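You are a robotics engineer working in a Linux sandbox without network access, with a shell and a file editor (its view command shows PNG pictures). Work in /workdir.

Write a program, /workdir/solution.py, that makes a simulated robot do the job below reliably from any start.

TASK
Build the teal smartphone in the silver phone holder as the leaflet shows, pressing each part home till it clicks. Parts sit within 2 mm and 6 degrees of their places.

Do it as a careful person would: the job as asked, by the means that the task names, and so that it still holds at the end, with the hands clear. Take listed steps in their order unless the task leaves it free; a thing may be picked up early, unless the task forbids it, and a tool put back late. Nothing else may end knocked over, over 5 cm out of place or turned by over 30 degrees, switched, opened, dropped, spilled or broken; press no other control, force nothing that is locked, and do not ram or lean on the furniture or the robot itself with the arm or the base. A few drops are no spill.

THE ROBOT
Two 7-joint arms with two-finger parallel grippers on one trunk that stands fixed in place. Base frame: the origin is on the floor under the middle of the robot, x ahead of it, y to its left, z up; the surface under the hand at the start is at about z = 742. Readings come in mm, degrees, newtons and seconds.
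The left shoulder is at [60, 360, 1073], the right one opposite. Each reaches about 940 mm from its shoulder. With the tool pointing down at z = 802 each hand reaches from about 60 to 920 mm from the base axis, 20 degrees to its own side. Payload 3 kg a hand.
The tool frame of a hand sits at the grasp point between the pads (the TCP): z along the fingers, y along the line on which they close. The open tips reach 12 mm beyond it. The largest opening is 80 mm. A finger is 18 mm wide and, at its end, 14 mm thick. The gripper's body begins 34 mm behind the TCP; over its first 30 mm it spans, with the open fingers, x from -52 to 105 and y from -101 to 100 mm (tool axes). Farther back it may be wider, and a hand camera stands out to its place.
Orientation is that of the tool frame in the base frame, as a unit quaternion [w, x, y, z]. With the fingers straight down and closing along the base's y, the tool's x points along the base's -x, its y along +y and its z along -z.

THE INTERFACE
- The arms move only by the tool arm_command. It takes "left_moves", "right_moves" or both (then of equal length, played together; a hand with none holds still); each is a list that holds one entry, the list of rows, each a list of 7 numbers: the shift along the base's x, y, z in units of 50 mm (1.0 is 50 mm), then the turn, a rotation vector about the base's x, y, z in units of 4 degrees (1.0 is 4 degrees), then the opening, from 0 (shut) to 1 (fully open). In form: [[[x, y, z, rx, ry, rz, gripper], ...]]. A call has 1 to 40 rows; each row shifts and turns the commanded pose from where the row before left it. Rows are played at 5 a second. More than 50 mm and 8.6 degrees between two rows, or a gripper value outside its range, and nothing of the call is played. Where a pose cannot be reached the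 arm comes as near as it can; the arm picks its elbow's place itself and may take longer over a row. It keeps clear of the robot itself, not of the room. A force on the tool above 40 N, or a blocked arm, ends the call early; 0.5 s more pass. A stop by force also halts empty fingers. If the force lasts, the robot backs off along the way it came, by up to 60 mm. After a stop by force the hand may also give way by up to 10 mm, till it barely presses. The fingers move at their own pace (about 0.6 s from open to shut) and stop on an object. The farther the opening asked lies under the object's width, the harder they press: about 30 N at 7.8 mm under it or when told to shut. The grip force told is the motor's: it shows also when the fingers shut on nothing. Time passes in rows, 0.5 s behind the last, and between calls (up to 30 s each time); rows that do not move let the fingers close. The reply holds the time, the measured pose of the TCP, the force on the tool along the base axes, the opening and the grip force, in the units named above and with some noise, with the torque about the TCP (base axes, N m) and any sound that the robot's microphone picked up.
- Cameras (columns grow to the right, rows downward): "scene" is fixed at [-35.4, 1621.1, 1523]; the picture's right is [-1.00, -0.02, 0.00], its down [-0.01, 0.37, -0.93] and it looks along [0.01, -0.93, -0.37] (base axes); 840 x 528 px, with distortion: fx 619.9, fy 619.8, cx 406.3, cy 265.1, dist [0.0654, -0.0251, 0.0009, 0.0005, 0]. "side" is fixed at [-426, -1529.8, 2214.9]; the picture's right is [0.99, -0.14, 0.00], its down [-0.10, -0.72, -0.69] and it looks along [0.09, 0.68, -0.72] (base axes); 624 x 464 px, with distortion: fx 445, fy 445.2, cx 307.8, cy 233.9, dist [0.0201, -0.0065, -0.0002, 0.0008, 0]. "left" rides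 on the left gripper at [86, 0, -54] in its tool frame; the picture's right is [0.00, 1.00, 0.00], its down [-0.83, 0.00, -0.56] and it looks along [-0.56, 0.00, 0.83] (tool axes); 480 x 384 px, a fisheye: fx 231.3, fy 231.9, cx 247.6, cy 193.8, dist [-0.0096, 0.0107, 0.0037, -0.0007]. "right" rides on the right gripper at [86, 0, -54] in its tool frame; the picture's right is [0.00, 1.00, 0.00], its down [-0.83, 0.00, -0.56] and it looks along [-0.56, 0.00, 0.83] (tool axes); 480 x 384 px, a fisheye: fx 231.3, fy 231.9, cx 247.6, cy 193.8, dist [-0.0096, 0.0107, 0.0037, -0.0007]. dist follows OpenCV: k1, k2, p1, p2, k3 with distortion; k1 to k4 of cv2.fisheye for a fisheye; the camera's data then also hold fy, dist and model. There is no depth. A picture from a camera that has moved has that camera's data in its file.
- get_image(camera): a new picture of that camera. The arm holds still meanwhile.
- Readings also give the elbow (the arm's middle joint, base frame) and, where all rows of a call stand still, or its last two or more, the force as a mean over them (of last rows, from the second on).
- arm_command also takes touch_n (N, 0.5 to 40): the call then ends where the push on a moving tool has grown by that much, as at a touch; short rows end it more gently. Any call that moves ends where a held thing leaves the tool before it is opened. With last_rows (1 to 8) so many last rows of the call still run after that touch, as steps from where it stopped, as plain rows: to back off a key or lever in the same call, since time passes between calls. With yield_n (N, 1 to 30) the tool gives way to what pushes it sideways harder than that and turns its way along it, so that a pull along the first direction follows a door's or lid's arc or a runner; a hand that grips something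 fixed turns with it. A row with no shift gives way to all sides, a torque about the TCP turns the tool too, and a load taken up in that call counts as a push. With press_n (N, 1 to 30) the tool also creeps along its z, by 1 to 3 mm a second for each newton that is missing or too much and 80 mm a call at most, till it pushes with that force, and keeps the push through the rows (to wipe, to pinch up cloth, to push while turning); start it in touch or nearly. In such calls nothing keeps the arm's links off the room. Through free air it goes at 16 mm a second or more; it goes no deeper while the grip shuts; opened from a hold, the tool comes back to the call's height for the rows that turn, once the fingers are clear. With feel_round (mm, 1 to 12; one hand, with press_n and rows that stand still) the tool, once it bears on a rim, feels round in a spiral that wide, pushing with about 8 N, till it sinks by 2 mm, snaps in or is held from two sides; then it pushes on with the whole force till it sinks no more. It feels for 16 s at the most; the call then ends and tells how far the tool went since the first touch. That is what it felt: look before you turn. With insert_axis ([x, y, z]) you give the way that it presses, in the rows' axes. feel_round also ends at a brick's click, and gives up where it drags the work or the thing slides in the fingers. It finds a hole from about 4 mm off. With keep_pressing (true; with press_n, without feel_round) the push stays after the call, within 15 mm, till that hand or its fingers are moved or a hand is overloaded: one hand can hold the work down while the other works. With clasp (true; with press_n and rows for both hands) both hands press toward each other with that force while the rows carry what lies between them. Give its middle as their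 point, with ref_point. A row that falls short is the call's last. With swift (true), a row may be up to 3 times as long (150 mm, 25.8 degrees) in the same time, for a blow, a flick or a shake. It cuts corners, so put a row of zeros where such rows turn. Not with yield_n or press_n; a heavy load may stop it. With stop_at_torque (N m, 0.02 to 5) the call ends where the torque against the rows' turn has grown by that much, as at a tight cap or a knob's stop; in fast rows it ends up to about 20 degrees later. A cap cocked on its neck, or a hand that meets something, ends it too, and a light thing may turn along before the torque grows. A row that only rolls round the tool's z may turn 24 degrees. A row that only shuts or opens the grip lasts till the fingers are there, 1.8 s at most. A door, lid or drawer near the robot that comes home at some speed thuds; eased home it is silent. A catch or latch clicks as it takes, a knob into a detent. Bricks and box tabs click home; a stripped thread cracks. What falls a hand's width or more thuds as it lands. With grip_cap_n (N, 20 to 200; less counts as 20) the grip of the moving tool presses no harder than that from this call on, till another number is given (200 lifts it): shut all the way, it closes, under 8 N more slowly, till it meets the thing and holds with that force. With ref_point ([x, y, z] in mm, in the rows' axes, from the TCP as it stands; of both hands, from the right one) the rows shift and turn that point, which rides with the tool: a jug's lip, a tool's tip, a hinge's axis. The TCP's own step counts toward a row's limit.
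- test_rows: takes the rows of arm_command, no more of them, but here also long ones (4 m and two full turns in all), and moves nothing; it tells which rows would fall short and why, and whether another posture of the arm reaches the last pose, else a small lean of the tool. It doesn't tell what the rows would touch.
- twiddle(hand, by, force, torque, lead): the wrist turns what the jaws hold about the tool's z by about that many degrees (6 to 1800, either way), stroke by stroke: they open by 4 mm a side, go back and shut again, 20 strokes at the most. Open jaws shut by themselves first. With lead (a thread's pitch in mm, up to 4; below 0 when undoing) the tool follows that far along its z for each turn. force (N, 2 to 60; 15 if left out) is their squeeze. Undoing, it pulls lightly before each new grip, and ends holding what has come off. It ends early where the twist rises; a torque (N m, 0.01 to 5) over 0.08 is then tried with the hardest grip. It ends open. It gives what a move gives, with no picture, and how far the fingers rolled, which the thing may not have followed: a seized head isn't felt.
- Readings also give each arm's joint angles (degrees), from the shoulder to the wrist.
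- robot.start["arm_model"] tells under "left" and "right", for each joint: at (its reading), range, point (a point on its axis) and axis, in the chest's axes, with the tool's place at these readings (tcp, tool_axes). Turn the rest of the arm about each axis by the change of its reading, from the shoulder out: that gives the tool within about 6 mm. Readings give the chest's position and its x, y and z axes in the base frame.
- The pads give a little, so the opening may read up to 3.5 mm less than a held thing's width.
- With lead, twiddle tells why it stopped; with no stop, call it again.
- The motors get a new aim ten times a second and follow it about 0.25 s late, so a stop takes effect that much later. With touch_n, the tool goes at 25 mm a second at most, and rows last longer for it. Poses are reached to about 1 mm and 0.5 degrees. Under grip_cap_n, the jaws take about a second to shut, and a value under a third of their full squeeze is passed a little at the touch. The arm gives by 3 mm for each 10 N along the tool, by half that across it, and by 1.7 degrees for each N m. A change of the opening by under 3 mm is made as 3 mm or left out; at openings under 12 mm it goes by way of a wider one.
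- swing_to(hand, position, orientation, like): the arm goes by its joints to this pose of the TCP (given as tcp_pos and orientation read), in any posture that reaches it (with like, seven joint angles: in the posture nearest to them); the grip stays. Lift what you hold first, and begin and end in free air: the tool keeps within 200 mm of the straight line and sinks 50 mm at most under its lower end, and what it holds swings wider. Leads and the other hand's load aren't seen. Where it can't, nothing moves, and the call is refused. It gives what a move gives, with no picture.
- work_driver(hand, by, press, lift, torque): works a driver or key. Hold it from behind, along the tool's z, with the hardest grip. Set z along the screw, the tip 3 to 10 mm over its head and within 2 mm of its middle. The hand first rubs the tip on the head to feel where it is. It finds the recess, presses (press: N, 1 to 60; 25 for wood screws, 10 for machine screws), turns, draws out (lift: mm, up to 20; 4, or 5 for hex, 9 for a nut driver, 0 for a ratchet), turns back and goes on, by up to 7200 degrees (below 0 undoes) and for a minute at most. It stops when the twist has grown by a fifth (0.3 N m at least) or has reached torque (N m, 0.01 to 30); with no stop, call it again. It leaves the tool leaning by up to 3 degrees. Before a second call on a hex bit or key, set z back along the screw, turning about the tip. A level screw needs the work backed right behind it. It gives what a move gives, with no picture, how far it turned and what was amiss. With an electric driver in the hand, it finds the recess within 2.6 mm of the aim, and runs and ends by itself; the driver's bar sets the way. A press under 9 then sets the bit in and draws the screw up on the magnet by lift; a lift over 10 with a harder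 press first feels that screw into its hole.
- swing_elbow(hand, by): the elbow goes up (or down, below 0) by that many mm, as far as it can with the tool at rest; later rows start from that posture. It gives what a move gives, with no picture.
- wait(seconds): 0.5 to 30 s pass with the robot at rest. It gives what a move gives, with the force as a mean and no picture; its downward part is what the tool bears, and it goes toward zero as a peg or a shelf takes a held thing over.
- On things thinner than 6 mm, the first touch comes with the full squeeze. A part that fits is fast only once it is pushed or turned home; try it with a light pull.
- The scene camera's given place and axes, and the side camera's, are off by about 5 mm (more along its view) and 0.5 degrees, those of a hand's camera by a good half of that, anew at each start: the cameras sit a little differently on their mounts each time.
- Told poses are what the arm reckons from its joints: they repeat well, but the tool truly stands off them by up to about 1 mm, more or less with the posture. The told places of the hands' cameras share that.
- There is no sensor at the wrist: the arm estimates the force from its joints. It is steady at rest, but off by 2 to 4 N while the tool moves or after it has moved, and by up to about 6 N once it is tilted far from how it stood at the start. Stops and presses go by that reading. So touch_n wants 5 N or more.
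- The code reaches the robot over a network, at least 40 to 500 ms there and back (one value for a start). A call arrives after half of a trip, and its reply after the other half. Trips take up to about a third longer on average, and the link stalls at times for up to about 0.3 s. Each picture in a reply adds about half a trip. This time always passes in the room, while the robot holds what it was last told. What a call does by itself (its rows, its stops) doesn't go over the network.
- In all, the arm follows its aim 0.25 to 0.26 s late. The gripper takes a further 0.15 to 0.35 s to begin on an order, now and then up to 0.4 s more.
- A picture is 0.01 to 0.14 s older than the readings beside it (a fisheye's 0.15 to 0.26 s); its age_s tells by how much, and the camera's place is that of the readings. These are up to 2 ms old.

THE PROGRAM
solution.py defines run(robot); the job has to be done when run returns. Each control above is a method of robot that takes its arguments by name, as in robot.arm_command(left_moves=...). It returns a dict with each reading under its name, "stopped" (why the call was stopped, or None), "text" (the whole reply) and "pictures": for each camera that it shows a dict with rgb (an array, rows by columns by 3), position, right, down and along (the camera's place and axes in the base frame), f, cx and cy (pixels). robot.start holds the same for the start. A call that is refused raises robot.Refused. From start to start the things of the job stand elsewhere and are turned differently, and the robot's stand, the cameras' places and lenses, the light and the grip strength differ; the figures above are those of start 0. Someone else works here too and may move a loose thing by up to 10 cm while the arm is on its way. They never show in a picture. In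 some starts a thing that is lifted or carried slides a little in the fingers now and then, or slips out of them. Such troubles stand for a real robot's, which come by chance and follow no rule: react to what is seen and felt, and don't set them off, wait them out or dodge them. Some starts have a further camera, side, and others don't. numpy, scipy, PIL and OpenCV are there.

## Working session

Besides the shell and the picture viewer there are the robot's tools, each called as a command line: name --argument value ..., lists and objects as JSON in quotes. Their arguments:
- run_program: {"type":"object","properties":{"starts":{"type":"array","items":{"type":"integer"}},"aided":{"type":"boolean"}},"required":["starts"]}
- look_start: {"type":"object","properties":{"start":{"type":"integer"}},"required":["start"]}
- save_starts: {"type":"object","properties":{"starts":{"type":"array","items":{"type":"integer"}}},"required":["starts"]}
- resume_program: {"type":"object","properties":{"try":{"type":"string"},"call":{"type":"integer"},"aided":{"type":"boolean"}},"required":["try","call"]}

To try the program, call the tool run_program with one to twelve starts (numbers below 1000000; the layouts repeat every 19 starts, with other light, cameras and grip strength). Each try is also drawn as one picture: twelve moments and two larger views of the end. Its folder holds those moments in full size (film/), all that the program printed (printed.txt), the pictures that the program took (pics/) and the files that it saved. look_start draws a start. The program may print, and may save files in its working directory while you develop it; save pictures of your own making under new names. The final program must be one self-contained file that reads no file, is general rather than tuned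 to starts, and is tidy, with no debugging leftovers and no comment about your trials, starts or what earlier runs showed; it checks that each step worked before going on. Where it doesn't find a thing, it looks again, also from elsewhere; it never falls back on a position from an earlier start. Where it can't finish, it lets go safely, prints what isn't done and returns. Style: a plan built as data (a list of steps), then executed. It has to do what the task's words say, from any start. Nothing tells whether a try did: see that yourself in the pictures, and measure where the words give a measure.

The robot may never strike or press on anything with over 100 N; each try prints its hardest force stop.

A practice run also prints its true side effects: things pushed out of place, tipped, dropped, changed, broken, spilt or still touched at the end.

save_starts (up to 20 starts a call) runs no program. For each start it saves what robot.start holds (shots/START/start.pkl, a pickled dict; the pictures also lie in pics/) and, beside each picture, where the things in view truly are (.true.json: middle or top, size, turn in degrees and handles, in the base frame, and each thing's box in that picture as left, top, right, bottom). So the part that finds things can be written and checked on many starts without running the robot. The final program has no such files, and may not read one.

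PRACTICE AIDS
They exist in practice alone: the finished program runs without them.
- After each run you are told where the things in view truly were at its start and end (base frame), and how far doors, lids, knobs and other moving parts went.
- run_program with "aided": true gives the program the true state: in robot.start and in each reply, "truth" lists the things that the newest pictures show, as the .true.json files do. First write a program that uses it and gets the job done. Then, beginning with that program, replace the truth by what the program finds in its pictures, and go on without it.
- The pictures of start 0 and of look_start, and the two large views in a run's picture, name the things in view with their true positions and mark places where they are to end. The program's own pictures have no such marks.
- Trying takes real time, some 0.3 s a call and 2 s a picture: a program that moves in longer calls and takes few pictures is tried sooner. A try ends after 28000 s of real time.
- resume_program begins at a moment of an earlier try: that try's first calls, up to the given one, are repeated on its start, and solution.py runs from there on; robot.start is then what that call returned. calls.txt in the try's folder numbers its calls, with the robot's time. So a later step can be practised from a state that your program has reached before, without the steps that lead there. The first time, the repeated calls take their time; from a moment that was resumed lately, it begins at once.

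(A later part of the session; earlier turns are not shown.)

```bash
cd /workdir; wc -l dev/src/* solution.py; cat dev/src/a_head.py dev/src/b_geom.py dev/src/c_parts.py
```

```text
    19 dev/src/a_head.py
   162 dev/src/b_geom.py
   169 dev/src/c_parts.py
   217 dev/src/d_fit.py
   201 dev/src/e_search.py
   138 dev/src/f_hand.py
   258 dev/src/g_bench.py
   299 dev/src/h_builder.py
  1528 solution.py
  2991 total
"""Builds the teal smartphone in its holder, part by part, as the leaflet shows.

Every thing is described as a few coloured prisms. Its pose comes from drawing that
description into the hand cameras' pictures and fitting it to them. Each part is picked,
laid on its socket, checked there, and pressed with the fingertips till it is heard to snap.

Units are mm, degrees and newtons; poses are 4 x 4 matrices. A hand's pose has its origin
between the fingertips, z up the hand, y along the closing line and x away from its camera.
"""
import copy
import itertools
from collections import Counter, namedtuple
from dataclasses import dataclass, field

import cv2
import numpy as np
from numpy.linalg import inv as inverse
from scipy.optimize import least_squares, linprog
from scipy.spatial.transform import Rotation


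# ---------------------------------------------------------------- poses

def pose(x=0.0, y=0.0, z=0.0, yaw=0.0):
    c, s = np.cos(np.radians(yaw)), np.sin(np.radians(yaw))
    return np.array([[c, -s, 0, x], [s, c, 0, y], [0, 0, 1, z], [0, 0, 0, 1]], float)


def rigid(rotation, position=(0, 0, 0)):
    result = np.eye(4)
    result[:3, :3], result[:3, 3] = rotation, position
    return result


def turn(vector):
    return Rotation.from_rotvec(vector, degrees=True).as_matrix()


def nudged(frame, twist):
    """Shifts a frame and turns it about its own origin, both in its parent's axes."""
    return rigid(turn(twist[3:]) @ frame[:3, :3], frame[:3, 3] + twist[:3])


def twist_between(start, end):
    rotation = Rotation.from_matrix(end[:3, :3] @ start[:3, :3].T)
    return np.r_[end[:3, 3] - start[:3, 3], rotation.as_rotvec(degrees=True)]


def apply(frame, points):
    return np.asarray(points, float) @ frame[:3, :3].T + frame[:3, 3]


def yaw_of(frame):
    return np.degrees(np.arctan2(frame[1, 0] - frame[0, 1], frame[0, 0] + frame[1, 1]))


def tilt_of(frame):
    return np.degrees(np.arccos(np.clip(frame[2, 2], -1, 1)))


def levelled(frame):
    return pose(*frame[:3, 3], yaw_of(frame))


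def raised(frame, height):
    return pose(z=height) @ frame


def at_height(frame, z):
    return raised(frame, z - frame[2, 3])


def apart(one, other):
    """Distance of two frames, seen from above."""
    return float(np.hypot(*(one[:2, 3] - other[:2, 3])))


def wrapped(angle):
    return (angle + 180) % 360 - 180


def grid(xs, ys, zs):
    return np.stack(np.meshgrid(xs, ys, zs, indexing="ij"), axis=-1).reshape(-1, 3).astype(float)


# ---------------------------------------------------------------- shapes

Prism = namedtuple("Prism", "colour outline bottom top hole")


def rect(width, length, x=0.0, y=0.0, radius=0.0):
    """A rectangle's outline, counter-clockwise, with rounded corners."""
    points = []
    for quarter, (sx, sy) in enumerate([(1, 1), (-1, 1), (-1, -1), (1, -1)]):
        for angle in np.radians(90 * quarter + np.linspace(0, 90, min(4, int(radius + 1.5)))):
            points.append([x + sx * (width / 2 - radius) + radius * np.cos(angle),
                           y + sy * (length / 2 - radius) + radius * np.sin(angle)])
    return np.array(points)


def disc(diameter, x=0.0, y=0.0):
    angles = np.linspace(0, 2 * np.pi, 20 if diameter > 7 else 12, endpoint=False)
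    return np.c_[x + diameter / 2 * np.cos(angles), y + diameter / 2 * np.sin(angles)]


def solid(colour, outline, bottom, top, hole=None):
    return Prism(colour, np.asarray(outline, float), bottom, top, hole)


def mark(colour, outline, z, hole=None):
    return solid(colour, outline, z, z, hole)


def subdivided(outline, longest=18.0):
    """Adds points along long edges, which the fisheye bends."""
    ends = np.roll(outline, -1, axis=0)
    return np.concatenate([np.linspace(a, b, int(np.linalg.norm(b - a) / longest) + 1, endpoint=False)
                           for a, b in zip(outline, ends)])


def bounds(outline):
    """Middle and half size of the box round an outline."""
    low, high = outline.min(axis=0), outline.max(axis=0)
    return np.r_[low + high, high - low] / 2


class Shape:
    """Upright prisms, cut into layers that can be painted from the bottom up."""

    def __init__(self, prisms):
        levels = {p.top for p in prisms} | set(np.arange(2.0, 20.0, 2.0))
        self.lids, lid_points, walls, self.wall_faces = [], [], [], []
        for prism in prisms:
            rings = [subdivided(prism.outline)] + ([] if prism.hole is None else [subdivided(prism.hole[::-1])])
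            spans = []
            for ring in rings:
                first = sum(map(len, lid_points))
                spans.append(slice(first, first + len(ring)))
                lid_points.append(np.c_[ring, np.full(len(ring), prism.top)])
            self.lids.append((prism.top, prism.colour, spans))
            cuts = sorted({prism.bottom} | {z for z in levels if prism.bottom < z <= prism.top})
            for ring, (low, high) in itertools.product(rings, zip(cuts, cuts[1:])):
                for a, b in zip(ring, np.roll(ring, -1, axis=0)):
                    facing = round(np.arctan2(a[0] - b[0], b[1] - a[1]) / (np.pi / 2))
                    walls.append([[*a, low], [*b, low], [*b, high], [*a, high]])
                    self.wall_faces.append(((low + high) / 2, prism.colour, facing))
        self.lid_points, self.walls = np.concatenate(lid_points), np.array(walls)
        self.points = np.concatenate([self.lid_points, self.walls[:, 0]])
        self.height = self.points[:, 2].max()
        self.radius = np.linalg.norm(self.points[:, :2], axis=1).max()
        half = bounds(self.points[:, :2])[2:] - 1
        self.underside = grid(*(np.linspace(-h, h, int(h / 1.5) + 2) for h in half), [0])
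        self.blocks = np.array([[*bounds(p.outline), p.top, *([0, 0] if p.hole is None else bounds(p.hole)[2:])]
                                for p in prisms if p.top > p.bottom])

    def strokes(self, project, eye, size):
        """The faces turned to the eye that fall on a canvas: height, order, colour, facing and pixels."""
        along, sight = self.walls[:, 1] - self.walls[:, 0], eye - self.walls[:, :2].mean(axis=1)
        front = np.flatnonzero(along[:, 1] * sight[:, 0] > along[:, 0] * sight[:, 1])
        quads, lids = project(self.walls[front]), project(self.lid_points)
        shown = ((quads.max(axis=1) > 0) & (quads.min(axis=1) < size)).all(axis=1)
        quads, lids = np.round(quads * 16).astype(np.int32), np.round(lids * 16).astype(np.int32)
        distance = np.linalg.norm(sight[:, :2], axis=1)
        for index, quad in zip(front[shown], quads[shown]):
            height, colour, facing = self.wall_faces[index]
            yield height, -distance[index], colour, facing, [quad]
        for order, (height, colour, spans) in enumerate(self.lids):
            yield height, order, colour, None, [lids[span] for span in spans]

    def sideways(self, points):
        """How far each point, in the shape's own axes, lies beside each of its blocks."""
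        offset = np.abs(points[:, None, :2] - self.blocks[:, :2])
        in_hole = np.where(self.blocks[:, 5] > 0, (self.blocks[:, 5:] - offset).min(axis=2), -np.inf)
        return np.maximum((offset - self.blocks[:, 2:4]).max(axis=2), in_hole)

    def tops(self, points):
        return np.where(self.sideways(points) < 0, self.blocks[:, 4], 0).max(axis=1)

    def gaps(self, points):
        """How far the points stay from the shape. Room above it counts double."""
        return np.maximum(self.sideways(points), 2 * (points[:, None, 2] - self.blocks[:, 4])).min(axis=1)


# ---------------------------------------------------------------- the things of the job

COLOURS = dict(
    ground=(140, 135, 110), silver=(140, 148, 148), steel=(130, 138, 135), white=(188, 193, 180), screw=(170, 175, 180),
    frame=(98, 105, 108), rim=(102, 110, 110), foil=(52, 56, 55), text=(105, 110, 108), label=(115, 103, 50),
    black=(27, 30, 28), rubber=(40, 44, 44), plastic=(38, 40, 39), glass=(24, 28, 31), lens=(41, 55, 92),
    yellow=(180, 152, 40), gold=(175, 148, 48), brass=(148, 125, 58), amber=(112, 82, 36), copper=(145, 95, 58),
    red=(138, 48, 34), green=(46, 80, 55), teal=(42, 120, 125), blue=(48, 63, 95), cobalt=(44, 70, 120))
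SIDE_SHADE = 0.45
BOARD_TOP, RIM_TOP = 1.3, 2.55
PAD_TOP, FRAME_FLOOR, COVER_TOP = 14.0, 3.3, 10.0

# Where a part is gripped and pressed: middle, size, the lowest and highest point for the fingertips,
# and the hand's yaws that close on it (0 closes along the part's y).
Handle = namedtuple("Handle", "x y width length low top yaws")


@dataclass(eq=False)
class Part:
    name: str
    shape: Shape
    handle: Handle = None
    symmetry: int = 1

    @property
    def small(self):
        return self.shape.radius < 15

    def likes(self, frame):
        """All poses in which the part looks and fits as in this one."""
        return [frame @ pose(yaw=360 * k / self.symmetry) for k in range(self.symmetry)]


@dataclass(eq=False)
class Thing:
    """A part at a pose; for a small one also how well each kind of part explains its pictures."""
    part: Part
    pose: np.ndarray
    merits: dict = field(default_factory=dict)

    def points(self):
        return apply(self.pose, self.part.shape.points)

    def gaps(self, points):
        return self.part.shape.gaps(apply(inverse(self.pose), points))

    def tops(self, points):
        """How high it stands under each point."""
        local = apply(inverse(self.pose), points)
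        local[:, 2] = self.part.shape.tops(local)
        return np.where(local[:, 2] > 0, apply(self.pose, local)[:, 2], 0)


def module(name, colour, width, length, height, *marks):
    """A small block with marks on its top."""
    prisms = [solid(colour, rect(width, length, radius=0.8), 0, height)] + [mark(c, o, height) for c, o in marks]
    handle = Handle(0, 0, width, length, 1.3, height, (0, 90))
    return Part(name, Shape(prisms), handle, 4 if width == length else 2)


def button(name, colour, diameter, height, *marks):
    """A small round part with marks on its top."""
    prisms = [solid(colour, disc(diameter), 0, height)] + [mark(c, o, height) for c, o in marks]
    return Part(name, Shape(prisms), Handle(0, 0, diameter, diameter, 1.3, height, (0,)), 24)


def socket(colour, width, length, x, y):
    return solid(colour, rect(width + 2.5, length + 2.5, x, y), BOARD_TOP, RIM_TOP, rect(width + 0.95, length + 0.95, x, y))


def vents(spacing):
    return [("black", disc(1.1, x, y)) for x in (-spacing, spacing) for y in (-4, 0, 4)]


def holder_prisms():
    prisms = [solid("silver", rect(93.7, 179.2, radius=7.2), 1.3, 8.45), solid("rubber", rect(43.6, 111.2), 8.45, PAD_TOP),
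              mark("yellow", [[-11, 76.8], [11, 76.8], [0, 87.7]], 8.45)]
    for sx, sy in itertools.product((-1, 1), repeat=2):
        prisms += [solid("black", rect(4.84, 23.84, sx * 32.86, sy * 63.18), 8.45, 17.8),
                   solid("black", rect(17, 4.84, sx * 21.94, sy * 72.68), 8.45, 17.8),
                   solid("screw", disc(6.5, sx * 40.6, sy * 83.65), 8.45, 10.8)]
    return prisms


def frame_prisms():
    outline = rect(60, 140, radius=7.7)
    return [solid("glass", outline, 0, 1.7), solid("frame", outline, 1.7, FRAME_FLOOR),
            solid("rim", rect(56.25, 136.1, radius=5.7), FRAME_FLOOR, 5.6, rect(53.8, 133.7, radius=4.7)),
            *[solid("rim", rect(53.8, 0.7, 0, y), FRAME_FLOOR, 4.6) for y in (-42.4, 14.1, 57.85)],
            *[solid("rim", rect(0.7, 8.7, x, 62.5), FRAME_FLOOR, 4.6) for x in (-8.55, 8.55)],
            *[solid("gold", rect(10, 5.8, x, 62.4), FRAME_FLOOR, 3.9) for x in (-16, 16)],
            mark("foil", rect(44, 46, 0, -13.8, 2.5), FRAME_FLOOR), mark("copper", rect(30, 12, 0, 27.9, 1.5), FRAME_FLOOR)]


def cover_prisms():
    prisms = [solid("teal", rect(60, 140, radius=7.8), 0, COVER_TOP),
              solid("teal", disc(17.6, 0, 16), COVER_TOP, 11.65, disc(15.8, 0, 16))]
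    for x in (-16, 0, 16):
        prisms += [solid("steel", disc(14.8, x, 46.7), COVER_TOP, 11.65, disc(12.5, x, 46.7)),
                   mark("plastic", disc(8.8, x, 46.7), COVER_TOP)]
    return prisms


HOLDER = Part("phone holder", Shape(holder_prisms()))
REST = Part("board rest", Shape([solid("black", rect(270, 28.6), 0, 4),
                                 *[solid("rubber", rect(270, 7.5, 0, y), 4, 11) for y in (-10.55, 10.55)]]), symmetry=2)
LEAFLET = Part("leaflet", Shape([solid("white", rect(310, 420, 155, 0), -3, 0)]))
FRAME = Part("phone frame", Shape(frame_prisms()), Handle(0, 0, 60, 140, 1.3, 3.3, (90, 270)))
COVER = Part("back cover", Shape(cover_prisms()), Handle(0, -4, 60, 130, 3, COVER_TOP, (90, 270)))
CHARGING_BOARD = Part("charging board", Shape([
    solid("blue", rect(52.5, 23.1, radius=4), 0, BOARD_TOP), socket("black", 17, 15, -14.45, 0),
    socket("black", 8, 14, 9.63, 0), socket("black", 7, 13, 20.1, 0),
    solid("silver", rect(7.5, 12.4, 0, -4.4), BOARD_TOP, 5.4)]), Handle(0, -4.4, 7.5, 12.4, 3.1, 5.4, (0, 90, 180, 270)))
MAIN_BOARD = Part("main board", Shape([
    solid("green", rect(52.8, 41.4, radius=2.5), 0, BOARD_TOP), socket("black", 13, 13, -16, 10.5),
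    socket("black", 11, 11, 0, 10.5), socket("black", 11, 14, 16, 10.5), socket("steel", 16, 14, -15.6, -10.4),
    socket("steel", 13, 14, 16, -10.4), solid("silver", rect(10, 14, 0.5, -10), BOARD_TOP, 6),
    mark("rubber", rect(6.8, 5.9, 0.5, -11.9), 6)]), Handle(0.5, -10, 10, 14, 3.2, 6, (0, 90, 180, 270)))
BATTERY = Part("battery", Shape([
    solid("plastic", rect(52, 54, radius=2), 0, 6), mark("yellow", rect(52, 9.7, 0, 22.15, 1), 6),
    mark("text", rect(8, 8, 0, -20), 6), mark("text", rect(33, 4.5, 0, 8.5), 6),
    mark("label", rect(29, 4, 0, -10.3), 6)]), Handle(0, 0, 52, 54, 1.8, 6, (90, 270)))
EARPIECE = module("earpiece", "white", 15, 7.4, 6, ("black", rect(10.75, 3.6, radius=1.2)))
RADIO_SHIELD = module("radio shield", "steel", 13, 14, 4.1, *vents(3.5))
PROCESSOR_SHIELD = module("processor shield", "copper", 16, 14, 4.1, *vents(5))
MAIN_CAMERA = module("main camera", "plastic", 13, 13, 6.8, ("steel", disc(9.6)), ("glass", disc(6.5)), ("lens", disc(3.2)))
WIDE_CAMERA = module("wide camera", "brass", 11, 11, 6.15, ("black", disc(9.3)), ("lens", disc(3)))
ZOOM_CAMERA = module("zoom camera", "cobalt", 11, 14, 6.75, ("black", disc(9.3)), ("lens", disc(3)))
LOUDSPEAKER = module("loudspeaker", "plastic", 17, 15, 6.05,
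                     ("silver", rect(13.2, 11.2, radius=2.5)), ("plastic", rect(10.2, 8.2, radius=1.5)))
VIBRATION_UNIT = module("vibration unit", "steel", 8, 14, 4.9, ("amber", rect(5, 8, radius=0.8)))
HEADPHONE_PORT = module("headphone port", "red", 7, 13, 5.4, *[("gold", rect(4, 1.55, 0, y)) for y in (-4, 0, 4)])
LENS_CAP = button("lens cap", "black", 12, 3.8, ("steel", disc(11.2)), ("glass", disc(7.6)), ("lens", disc(3.5)))
READER = button("fingerprint reader", "white", 15, 3.7, ("brass", disc(12)), ("white", disc(11)))

LARGE_PARTS = (COVER, FRAME, REST, MAIN_BOARD, BATTERY, CHARGING_BOARD)
SMALL_PARTS = (EARPIECE, RADIO_SHIELD, PROCESSOR_SHIELD, MAIN_CAMERA, WIDE_CAMERA, ZOOM_CAMERA, LOUDSPEAKER,
               VIBRATION_UNIT, HEADPHONE_PORT, LENS_CAP, READER)


# ---------------------------------------------------------------- the plan

# A part goes to a place on its parent. With a brace, one fingertip holds the phone down at that
# point of the parent while the other presses: a press beyond the holder's pad would tip it.
Step = namedtuple("Step", "part parent place snaps brace", defaults=(True, None))


def build_plan():
    """The leaflet's panels in order. Within a panel, parts that need more finger room come first."""
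    return [
        Step(FRAME, HOLDER, pose(0, 0, PAD_TOP), snaps=False),
        Step(CHARGING_BOARD, FRAME, pose(0, -54.65, FRAME_FLOOR)),
        Step(MAIN_BOARD, FRAME, pose(0, 36, FRAME_FLOOR)),
        Step(EARPIECE, FRAME, pose(0, 62.5, FRAME_FLOOR), brace=(0, 24)),
        Step(RADIO_SHIELD, MAIN_BOARD, pose(16, -10.4, BOARD_TOP)),
        Step(PROCESSOR_SHIELD, MAIN_BOARD, pose(-15.6, -10.4, BOARD_TOP)),
        Step(WIDE_CAMERA, MAIN_BOARD, pose(0, 10.5, BOARD_TOP)),
        Step(MAIN_CAMERA, MAIN_BOARD, pose(-16, 10.5, BOARD_TOP)),
        Step(ZOOM_CAMERA, MAIN_BOARD, pose(16, 10.5, BOARD_TOP)),
        Step(LOUDSPEAKER, CHARGING_BOARD, pose(-14.45, 0, BOARD_TOP)),
        Step(VIBRATION_UNIT, CHARGING_BOARD, pose(9.63, 0, BOARD_TOP)),
        Step(HEADPHONE_PORT, CHARGING_BOARD, pose(20.1, 0, BOARD_TOP)),
        Step(BATTERY, FRAME, pose(0, -14.15, FRAME_FLOOR)),
        Step(COVER, FRAME, pose(0, 0, FRAME_FLOOR)),
        *[Step(LENS_CAP, COVER, pose(x, 46.7, COVER_TOP)) for x in (0, -16, 16)],
        Step(READER, COVER, pose(0, 16, COVER_TOP)),
    ]
```

```bash
cd /workdir; cat dev/src/f_hand.py dev/src/g_bench.py
```

```text
# ---------------------------------------------------------------- the hands

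TOOL = rigid(np.diag([-1.0, 1.0, -1.0]), (0, 0, 12.5))
FULL_OPENING, FINGER_HALF, FINGER_THICKNESS = 80.0, 9.0, 14.0
ARM_REACH, ARM_NEAREST = 775.0, 230.0
WRIST_MIDDLE, WRIST_RANGE, WRIST_HEIGHT = -45.0, 150.0, 220.0
ROW_SHIFT, ROW_TURN, ROWS_A_CALL = 50.0, 4.0, 40
LONGEST_TURN = 8.0
CONTACT, SAFE_TOUCH = 4.0, 12.0
GIVE = 0.1
BODY = np.r_[grid((-20, 20), np.linspace(-101, 101, 9), (46, 110)), grid((-32, 32), (-40, 0, 40), (46,)),
             grid((-106, -72, 53), (-18, 18), (56, 95)), grid((-55, 55), (-55, 55), (140, 200, 260))]


def finger_points(opening):
    """Points on the underside and the flanks of both fingers, in the hand's axes, for one opening or many."""
    tip = grid(np.linspace(-FINGER_HALF, FINGER_HALF, 7), np.linspace(0, FINGER_THICKNESS, 5), (0,))
    flank = grid((-10, 0, 10), (FINGER_THICKNESS,), (15,)) + np.linspace(0, 1, 3)[:, None, None] * (0, 14, 18)
    one = np.r_[tip, flank.reshape(-1, 3)] + np.multiply.outer(opening, [[0, 0.5, 0]])
    return np.concatenate([one, one * (1, -1, 1)], axis=-2)


class Setback(Exception):
    """A step went wrong in a way that looking again and retrying may mend."""


class Hand:
    """One arm with its gripper and camera."""

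    def __init__(self, robot, name, sounds):
        self.robot, self.name, self.sounds = robot, name, sounds
        self.side = 1 if name == "left" else -1
        self.shoulder = np.array([60.0, self.side * 360.0])
        self.datum, self.correction, self.tint = 0.0, np.eye(4), np.ones(3)
        self.load, self.grip = None, None
        self.read(robot.start)
        self.aim, self.opening = self.pose, min(self.width, FULL_OPENING)

    def read(self, reply):
        tool = rigid(Rotation.from_quat(np.roll(reply[f"{self.name}_orientation"], -1)).as_matrix(), reply[f"{self.name}_tcp_pos"])
        self.pose = raised(tool @ inverse(TOOL), -self.datum)
        self.force, self.width = np.array(reply[f"{self.name}_force"]), reply[f"{self.name}_grip_width"]
        self.listen(reply)

    def listen(self, reply):
        self.sounds.update((reply.get("heard") or "").replace(",", " ").split())

    def bearing(self, frame):
        x, y = frame[:2, 3] - self.shoulder
        return np.degrees(np.arctan2(y, x))

    def wrist(self, frame):
        """How far the wrist's last joint stands from the middle of its range at that pose."""
        return wrapped(self.side * (yaw_of(frame) - self.bearing(frame)) - WRIST_MIDDLE)

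    def heading(self, frame):
        """The pose's yaw, counted the way round that the wrist can go."""
        return self.bearing(frame) + self.side * (self.wrist(frame) + WRIST_MIDDLE)

    def stretch(self, frame):
        return np.linalg.norm(apply(frame, [0, 0, WRIST_HEIGHT])[:2] - self.shoulder)

    def strain(self, frame):
        """Near 0 for a pose that is easily reached, infinite for one that is not reached."""
        stretch, wrist = self.stretch(frame), abs(self.wrist(frame))
        if not ARM_NEAREST < stretch < ARM_REACH or wrist > WRIST_RANGE:
            return np.inf
        return (stretch / ARM_REACH) ** 12 + (wrist / WRIST_RANGE) ** 4

    def posed(self, x, y, z, wrist):
        """The upright pose at a point with the wrist that far from its middle."""
        return pose(x, y, z, self.bearing(pose(x, y)) + self.side * (WRIST_MIDDLE + wrist))

    def line(self, start, end, stride):
        """Poses a row apart on the straight way between two poses."""
        swing = self.heading(end) - self.heading(start)
        swung = nudged(start, np.r_[0, 0, 0, 0, 0, swing])
        rest = twist_between(swung, end)
        count = int(max(np.linalg.norm(rest[:3]) / stride, np.hypot(swing, np.linalg.norm(rest[3:])) / LONGEST_TURN)) + 1
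        return [nudged(nudged(swung, share * rest), np.r_[0, 0, 0, 0, 0, (share - 1) * swing])
                for share in np.arange(1, count + 1) / count]

    def move(self, *waypoints, opening=None, stride=40.0, still=0, resync=0.3, **options):
        """Goes through the waypoints. The arm gives a little, so the aim is kept apart from the measured
        pose; resync is the share of their difference that the next move makes up for."""
        self.opening = self.opening if opening is None else min(opening, FULL_OPENING)
        poses = [self.aim]
        for waypoint in waypoints:
            poses += self.line(poses[-1], waypoint, stride)
        poses += poses[-1:] * still
        units = np.repeat([ROW_SHIFT, ROW_TURN], 3)
        rows = [[*map(float, twist_between(a @ TOOL, b @ TOOL) / units), float(self.opening / FULL_OPENING)]
                for a, b in zip(poses, poses[1:])]
        for first in range(0, len(rows), ROWS_A_CALL):
            reply = self.robot.arm_command(**{f"{self.name}_moves": [rows[first:first + ROWS_A_CALL]]}, **options)
            self.read(reply)
            if reply["stopped"]:
                self.aim = self.pose
                raise Setback(f"the {self.name} hand was stopped: {reply['stopped']}")
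        miss = twist_between(poses[-1], self.pose)
        if resync and (np.linalg.norm(miss[:3]) > 6 or np.linalg.norm(miss[3:]) > 4):
            self.aim = self.pose
            raise Setback(f"the {self.name} hand fell short of its aim")
        self.aim = nudged(poses[-1], resync * miss)

    def settle(self, target, within=0.25):
        """Creeps up to a pose in free air, against the joints' friction."""
        for _ in range(5):
            self.move(target, stride=12, resync=0.8)
            miss = twist_between(target, self.pose)
            if np.hypot(*miss[:2]) < within and abs(miss[2]) < 0.4:
                break

    def sink(self, target, force=CONTACT + 1, done=lambda: False):
        """Goes down in small steps till it is at the target, pushes with that force or is done.
        In touch it gives way to the sides. Tells how far above the target it ended."""
        rest, push = self.force, np.zeros(3)
        for _ in range(40):
            left = self.pose[2, 3] - target[2, 3]
            if left < 0.2 or push[2] > force or done():
                break
            if push[2] > CONTACT:
                step = pose(*GIVE * push[:2], -2.0)
            else:
                step = pose(*0.7 * (target - self.pose)[:2, 3], -np.clip(left, 0.4, 1.2))
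            self.move(step @ self.aim, resync=0)
            push = self.force - rest
        return self.pose[2, 3] - target[2, 3]

    def set_fingers(self, opening):
        self.move(opening=opening, still=3, resync=0)

    def look(self):
        reply = self.robot.get_image(camera=self.name)
        self.listen(reply)
        return View(reply["pictures"][self.name], self.pose, self.width, self.correction, self.tint)


# ---------------------------------------------------------------- what lies where

LEAST_MERIT, LEAST_GAIN = 0.55, 0.15
PROUD = 1.2
IN_PLACE = 1.3


class Bench:
    """The holder, the leaflet, the mat's outline, the parts built so far and the things that lie loose."""

    def __init__(self, holder, leaflet):
        self.holder, self.leaflet, self.mat = holder, leaflet, None
        self.built, self.loose = [], []

    def things(self, but=None):
        return [thing for thing in (self.holder, *self.built, *self.loose) if thing is not but]

    def backdrop(self, but=None):
        """The things that others may lie on or be seen against."""
        return [thing for thing in self.things(but) if thing in self.built or not thing.part.small]

    def seat(self, step):
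        return next(thing for thing in self.things() if thing.part is step.parent).pose @ step.place

    def offset(self, step, thing):
        """How far the thing is from the step's seat, its turn included."""
        lever = 0.5 * thing.part.shape.radius * (thing.part.symmetry < 5)
        misses = [twist_between(seat, thing.pose) for seat in thing.part.likes(self.seat(step))]
        return min(np.hypot(np.hypot(*miss[:2]), lever * np.radians(miss[5])) for miss in misses)

    def inside_mat(self, point):
        return cv2.pointPolygonTest(self.mat, tuple(map(float, point[:2])), True)

    def lying_on(self, base, but):
        return [thing for thing in self.loose if thing not in (base, but) and thing.pose[2, 3] > base.pose[2, 3] + 1.5
                and base.tops(apply(thing.pose, thing.part.shape.underside)).any()]

    def likeliest(self, part):
        """The loose thing that is known to be that part, or else the one that looks most like it."""
        def odds(thing):
            return 2 * thing.merits[part].merit - thing.merits[thing.part].merit

        sure = [thing for thing in self.loose if thing.part is part and not thing.merits]
        unsure = [thing for thing in self.loose if part in thing.merits and odds(thing) > LEAST_MERIT / 2]
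        if sure:
            return min(sure, key=lambda thing: apart(thing.pose, self.holder.pose))
        return max(unsure, key=odds, default=None)

    def chart(self, views, z, pixel):
        return Chart(views, pose(*self.holder.pose[:2, 3] + (30, 0), z), 620, 1000, pixel)

    def seek(self, views, chart, part):
        """Adds the part where the chart shows it best."""
        known = self.backdrop()
        sightings = [sighting for sighting in chart.sightings(part, known) if self.inside_mat(sighting.pose[:3, 3]) > -30][:2]
        fits = [lying_pose(views, part, sighting.pose, known) for sighting in sightings]
        if fits:
            best = np.argmax([found.merit + 3 * sighting.merit for found, sighting in zip(fits, sightings)])
            self.loose.append(Thing(part, fits[best].pose))

    def gather(self, views, around=None):
        """Adds the small things that the views show on the mat, everywhere or round one pose, and that are new."""
        views = [view.without([self.leaflet, *self.backdrop()], 3) for view in views]
        chart = self.chart(views, TABLE + 3, 1.5) if around is None else Chart(views, pose(*around[:2, 3], TABLE + 3), 150, 150, 1.5)
        for spot in chart.specks():
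            frame = pose(*spot[:2], TABLE)
            known = any(thing.part.small and apart(thing.pose, frame) < 9 for thing in self.loose)
            near = best_views(views, Thing(MAIN_CAMERA, frame))
            if near and not known and self.inside_mat(spot) > -25 and self.leaflet.gaps(spot[None])[0] > 0:
                thing = identify(near, frame)
                if thing.merits[thing.part].merit > LEAST_MERIT:
                    self.loose.append(thing)

    def sight_phone(self, views, loose):
        """Refits the holder with the phone in it, and then the phone, which has a little play there."""
        views = [view.without([loose], 2) for view in views]
        group = [self.holder, *self.built]
        self.holder, *self.built = carried(group, fit(views, group, (2, 2, FIXED, FIXED, FIXED, 1), softens=(1.5, 0.0)).pose)
        if self.built:
            found = fit(views, self.built, (0.4, 0.4, FIXED, FIXED, FIXED, 0.3), [self.holder], (0.0,), raised(self.holder.pose, PAD_TOP))
            self.built = carried(self.built, found.pose)

    def measure(self, views, thing):
        """Settles what a loose thing is and how it lies, from two close views. Tells whether it is there at all."""
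        if self.holder.gaps(thing.pose[None, :3, 3] * (1, 1, 0))[0] < 0:
            self.sight_phone(views, thing)
        others = self.backdrop(thing)
        if thing.merits:
            found = identify([view.without([self.leaflet, *others], 3) for view in views], thing.pose)
            thing.part, thing.pose, thing.merits = found.part, found.pose, {}
        part = thing.part
        tilt = FIXED if part.small or tilt_of(thing.pose) < 1 else 4
        turns = (0, 90) if part.small and part.symmetry == 2 else (0,)
        fits = [fit(views, [Thing(part, thing.pose @ pose(yaw=yaw))], (4, 4, 1.5, tilt, tilt, 8), others) for yaw in turns]
        focus = np.concatenate([apply(found.pose, part.shape.points * (1.2, 1.2, 1)) for found in fits])
        merit, thing.pose = max((judged(views, [Thing(part, found.pose)], others, focus) for found in fits), key=merit_of)
        if merit < LEAST_MERIT or merit < judged(views, others, (), focus).merit + LEAST_GAIN:
            self.loose.remove(thing)
        elif part.small and thing.pose[2, 3] < TABLE + 2.5:
            thing.pose = at_height(thing.pose, TABLE)
        self.gather(views, thing.pose)
        return thing in self.loose


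# ---------------------------------------------------------------- where the hands go

HOVER, SURVEY, OVERVIEW = TABLE + 45, TABLE + 145, TABLE + 310
BODY_ROOM, PICK_ROOM, SEAT_ROOM = 25.0, 2.5, 1.6
RELEASE, NARROWEST = 3.5, 12.5
SHIFTS = (0, -1, 1, -2, 2, -3.2, 3.2, -4.5, 4.5)

# The hold is the hand's pose in the part's axes, the width that of the part between the fingers, and the
# play how much narrower it may get by turning between them. The landing is how it will be turned on its seat.
Grip = namedtuple("Grip", "cost hold width play opening landing", defaults=(None, None))


def cost_of(grip):
    return grip.cost if grip else np.inf


def clearance(frames, points, things):
    """For each pose of a hand, how far its points stay from the things and the table."""
    frames = np.asarray(frames)
    placed = (points @ frames[:, :3, :3].transpose(0, 2, 1) + frames[:, None, :3, 3]).reshape(-1, 3)
    gaps = 2 * (placed[:, 2] - TABLE) + PICK_ROOM
    for thing in things:
        shape, local = thing.part.shape, apply(inverse(thing.pose), placed)
        near = (np.hypot(local[:, 0], local[:, 1]) < shape.radius + BODY_ROOM) & (local[:, 2] < shape.height + BODY_ROOM)
        gaps[near] = np.minimum(gaps[near], shape.gaps(local[near]))
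    return gaps.reshape(len(frames), -1).min(axis=1)


def holds(part, yaws, shifts, tips, leans=(0,)):
    """The ways to hold a part. A leaning hand holds it near the fingertips' lower edge."""
    handle, grips = part.handle, []
    for yaw, shift, tip, lean in itertools.product(yaws, shifts, tips, leans):
        edge = np.sign(lean) * FINGER_HALF
        hold = pose(handle.x, handle.y, tip, yaw) @ pose(x=shift + edge / 3) @ rigid(turn([0, lean, 0])) @ pose(x=-edge)
        across = np.abs(hold[:2, 1])
        width = handle.width if part.symmetry > 4 else float(across @ (handle.width, handle.length))
        play = width - (handle.width, handle.length)[across.argmax()]
        grips.append(Grip(0.12 * abs(shift) + 0.5 * (tip - tips[0]) + 0.15 * abs(lean) + 0.5 * play, hold, width, play))
    return grips


class Planner:
    """Chooses poses and ways for the hands that keep clear of the things on the bench."""

    def __init__(self, bench):
        self.bench = bench

    def room(self, frames):
        return clearance([at_height(frame, max(frame[2, 3], HOVER)) for frame in frames], BODY, [self.bench.leaflet]).min()

    def drawn_back(self, frame, distance):
        return pose(*-distance * levelled(self.bench.leaflet.pose)[:2, 0]) @ frame

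    def way(self, hand, target):
        """Waypoints to above a target: up and across, as far in front of the leaflet as need be."""
        up, over = (at_height(frame, max(hand.aim[2, 3], target[2, 3], HOVER)) for frame in (hand.aim, target))
        least = min(BODY_ROOM, self.room([up, over]) - 2)
        for back in range(0, 280, 40):
            way = [up, self.drawn_back(up, back), self.drawn_back(over, back), over]
            if self.room([frame for start, end in zip(way, way[1:]) for frame in hand.line(start, end, 20)]) > least:
                break
        return way

    def station(self, hand, frame):
        """The frame, drawn towards the shoulder and back from the leaflet as far as the hand needs."""
        while hand.stretch(frame) > ARM_REACH - 15:
            frame = pose(*(hand.shoulder - frame[:2, 3]) / 100) @ frame
        while self.room([frame]) < BODY_ROOM:
            frame = self.drawn_back(frame, 5)
        return frame

    def close_stations(self, hand, thing):
        """Two poses above a thing, a quarter turn apart."""
        x, y, z = thing.pose[:3, 3]
        stations = [self.station(hand, hand.posed(x, y, max(HOVER, z + 35), wrist)) for wrist in range(-120, 121, 30)]
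        return min([*zip(stations, stations[3:]), *zip(stations[3:], stations)],
                   key=lambda pair: sum(apart(one, thing.pose) for one in pair) + 0.05 * abs(hand.wrist(pair[0]) - hand.wrist(hand.aim)))

    def hindrance(self, hand, frames, openings, things, wanted):
        """What speaks against each pose: strain, and too little room for the gripper's body or, at each of
        the openings, for its fingers."""
        things = [self.bench.leaflet, *things]
        fingers = np.min([clearance(frames, finger_points(opening), things) for opening in openings], axis=0)
        body = clearance(frames, BODY, things)
        cost = 2 * np.maximum(wanted - fingers, 0) + 0.1 * np.maximum(BODY_ROOM - body, 0) + [hand.strain(frame) for frame in frames]
        return np.where((fingers > 0.1) & (body > 0), cost, np.inf)

    def taking(self, hand, thing, grips):
        """The grips with the opening for taking the thing where it lies, and with the cost of that added."""
        frames, widths = thing.pose @ np.array([grip.hold for grip in grips]), np.array([grip.width for grip in grips])
        openings = np.maximum(widths + [[8], [4]], NARROWEST)
        costs = np.array([self.hindrance(hand, frames, (widths, opening), self.bench.things(thing), PICK_ROOM) + penalty
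                          for penalty, opening in enumerate(openings)])
        return [grip._replace(cost=grip.cost + cost.min(), opening=opening[cost.argmin()])
                for grip, cost, opening in zip(grips, costs.T, openings.T) if np.isfinite(cost.min())]

    def seating_grip(self, hand, thing, step):
        """The best grip with which the hand can both take the thing and lay it well on its seat, or None."""
        part, turns = thing.part, np.array(thing.part.likes(np.eye(4)))
        tips = np.arange(part.handle.low, max(part.handle.top - 2, part.handle.low + 0.1), 0.8)
        seats, grips = raised(self.bench.seat(step), PROUD * step.snaps) @ turns, []
        for grip in holds(part, part.handle.yaws, SHIFTS, tips):
            openings = grip.width, max(grip.width + RELEASE, NARROWEST)
            costs = self.hindrance(hand, seats @ grip.hold, openings, self.bench.things(thing), SEAT_ROOM)
            grips += [grip._replace(cost=grip.cost + costs.min(), hold=like @ grip.hold, landing=turns[costs.argmin()] @ inverse(like))
                      for like in turns]
        good = [grip for grip in grips if grip.cost < min(map(cost_of, grips)) + 1.5]
        return min(self.taking(hand, thing, good), key=cost_of, default=None) if good else None

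    def any_grip(self, hand, thing):
        """The best grip for just moving the thing elsewhere, or None."""
        part = thing.part
        if part.small:
            grips = holds(part, range(0, 360, 15), (0, -3, 3, -6, 6), (0.4,), (0, -8, 8, -16, 16, -24, 24))
        else:
            grips = holds(part, part.handle.yaws, (0, -3, 3), (part.handle.low,), (0, -8, 8))
        return min(self.taking(hand, thing, grips), key=cost_of, default=None)

    def free_spot(self, hands, hand, near, hold=np.eye(4)):
        """A pose for the hand on bare mat near a frame, where any hand can grip its load again from any side."""
        points = np.r_[finger_points(hand.width + 20), np.c_[disc(50), np.zeros(20)]]
        if hand.load:
            points = np.r_[points, apply(inverse(hold), hand.load.part.shape.underside[::3])]
        spots = grid(np.arange(-200, 200, 20), np.arange(-400, 400, 20), [0]) + (*self.bench.holder.pose[:2, 3], TABLE)
        spots = [pose(*spot) for spot in spots if all(one.stretch(pose(*spot)) < ARM_REACH - 50 for one in hands)]
        spots = [spot for spot in spots if self.room([spot @ pose(yaw=yaw) for yaw in range(0, 360, 45)]) > BODY_ROOM]
        lean = inverse(levelled(hold)) @ hold
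        for room in (20, 8):
            for spot, wrist in itertools.product(sorted(spots, key=lambda spot: apart(spot, near)), (45, -45, 0, 90)):
                frame = hand.posed(*spot[:2, 3], TABLE + hold[2, 3], wrist) @ lean
                flat = apply(frame, points) * (1, 1, 0) + (0, 0, TABLE)
                if (min(map(self.bench.inside_mat, flat[::5])) > room and np.isfinite(hand.strain(frame))
                        and all(thing.gaps(flat).min() > room for thing in self.bench.things(hand.load))):
                    return frame
        raise Setback("the mat has no free spot")

    def press_pose(self, hand, step, thing):
        """The hand's pose with its fingertips on the part when that is home, and their opening."""
        handle, seat = step.part.handle, self.bench.seat(step)
        top = seat @ pose(handle.x, handle.y, handle.top)
        if step.brace:
            span = step.place[1, 3] - step.brace[1]
            options, opening = [(0, 0, -span / 2, yaw) for yaw in (0, 180)], span - FINGER_THICKNESS
        else:
            shifts = itertools.product(np.arange(-4.5, 5, 1.5), np.arange(-9, 10, 1.5), (0, 90, 180, 270))
            options, opening = [(0.1 * abs(x) + 0.07 * abs(y), *apply(pose(yaw=yaw), [x, y, 0])[:2], yaw) for x, y, yaw in shifts], 0
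        frames = [top @ pose(x, y, 0, yaw) for _, x, y, yaw in options]
        things = [Thing(step.part, raised(seat, -1)), *self.bench.things(thing)]
        costs = self.hindrance(hand, [raised(frame, 0.2) for frame in frames], (opening,), things, SEAT_ROOM) + [one[0] for one in options]
        if not np.isfinite(costs.min()):
            raise Setback("there is no room to press it")
        return frames[costs.argmin()], opening
```

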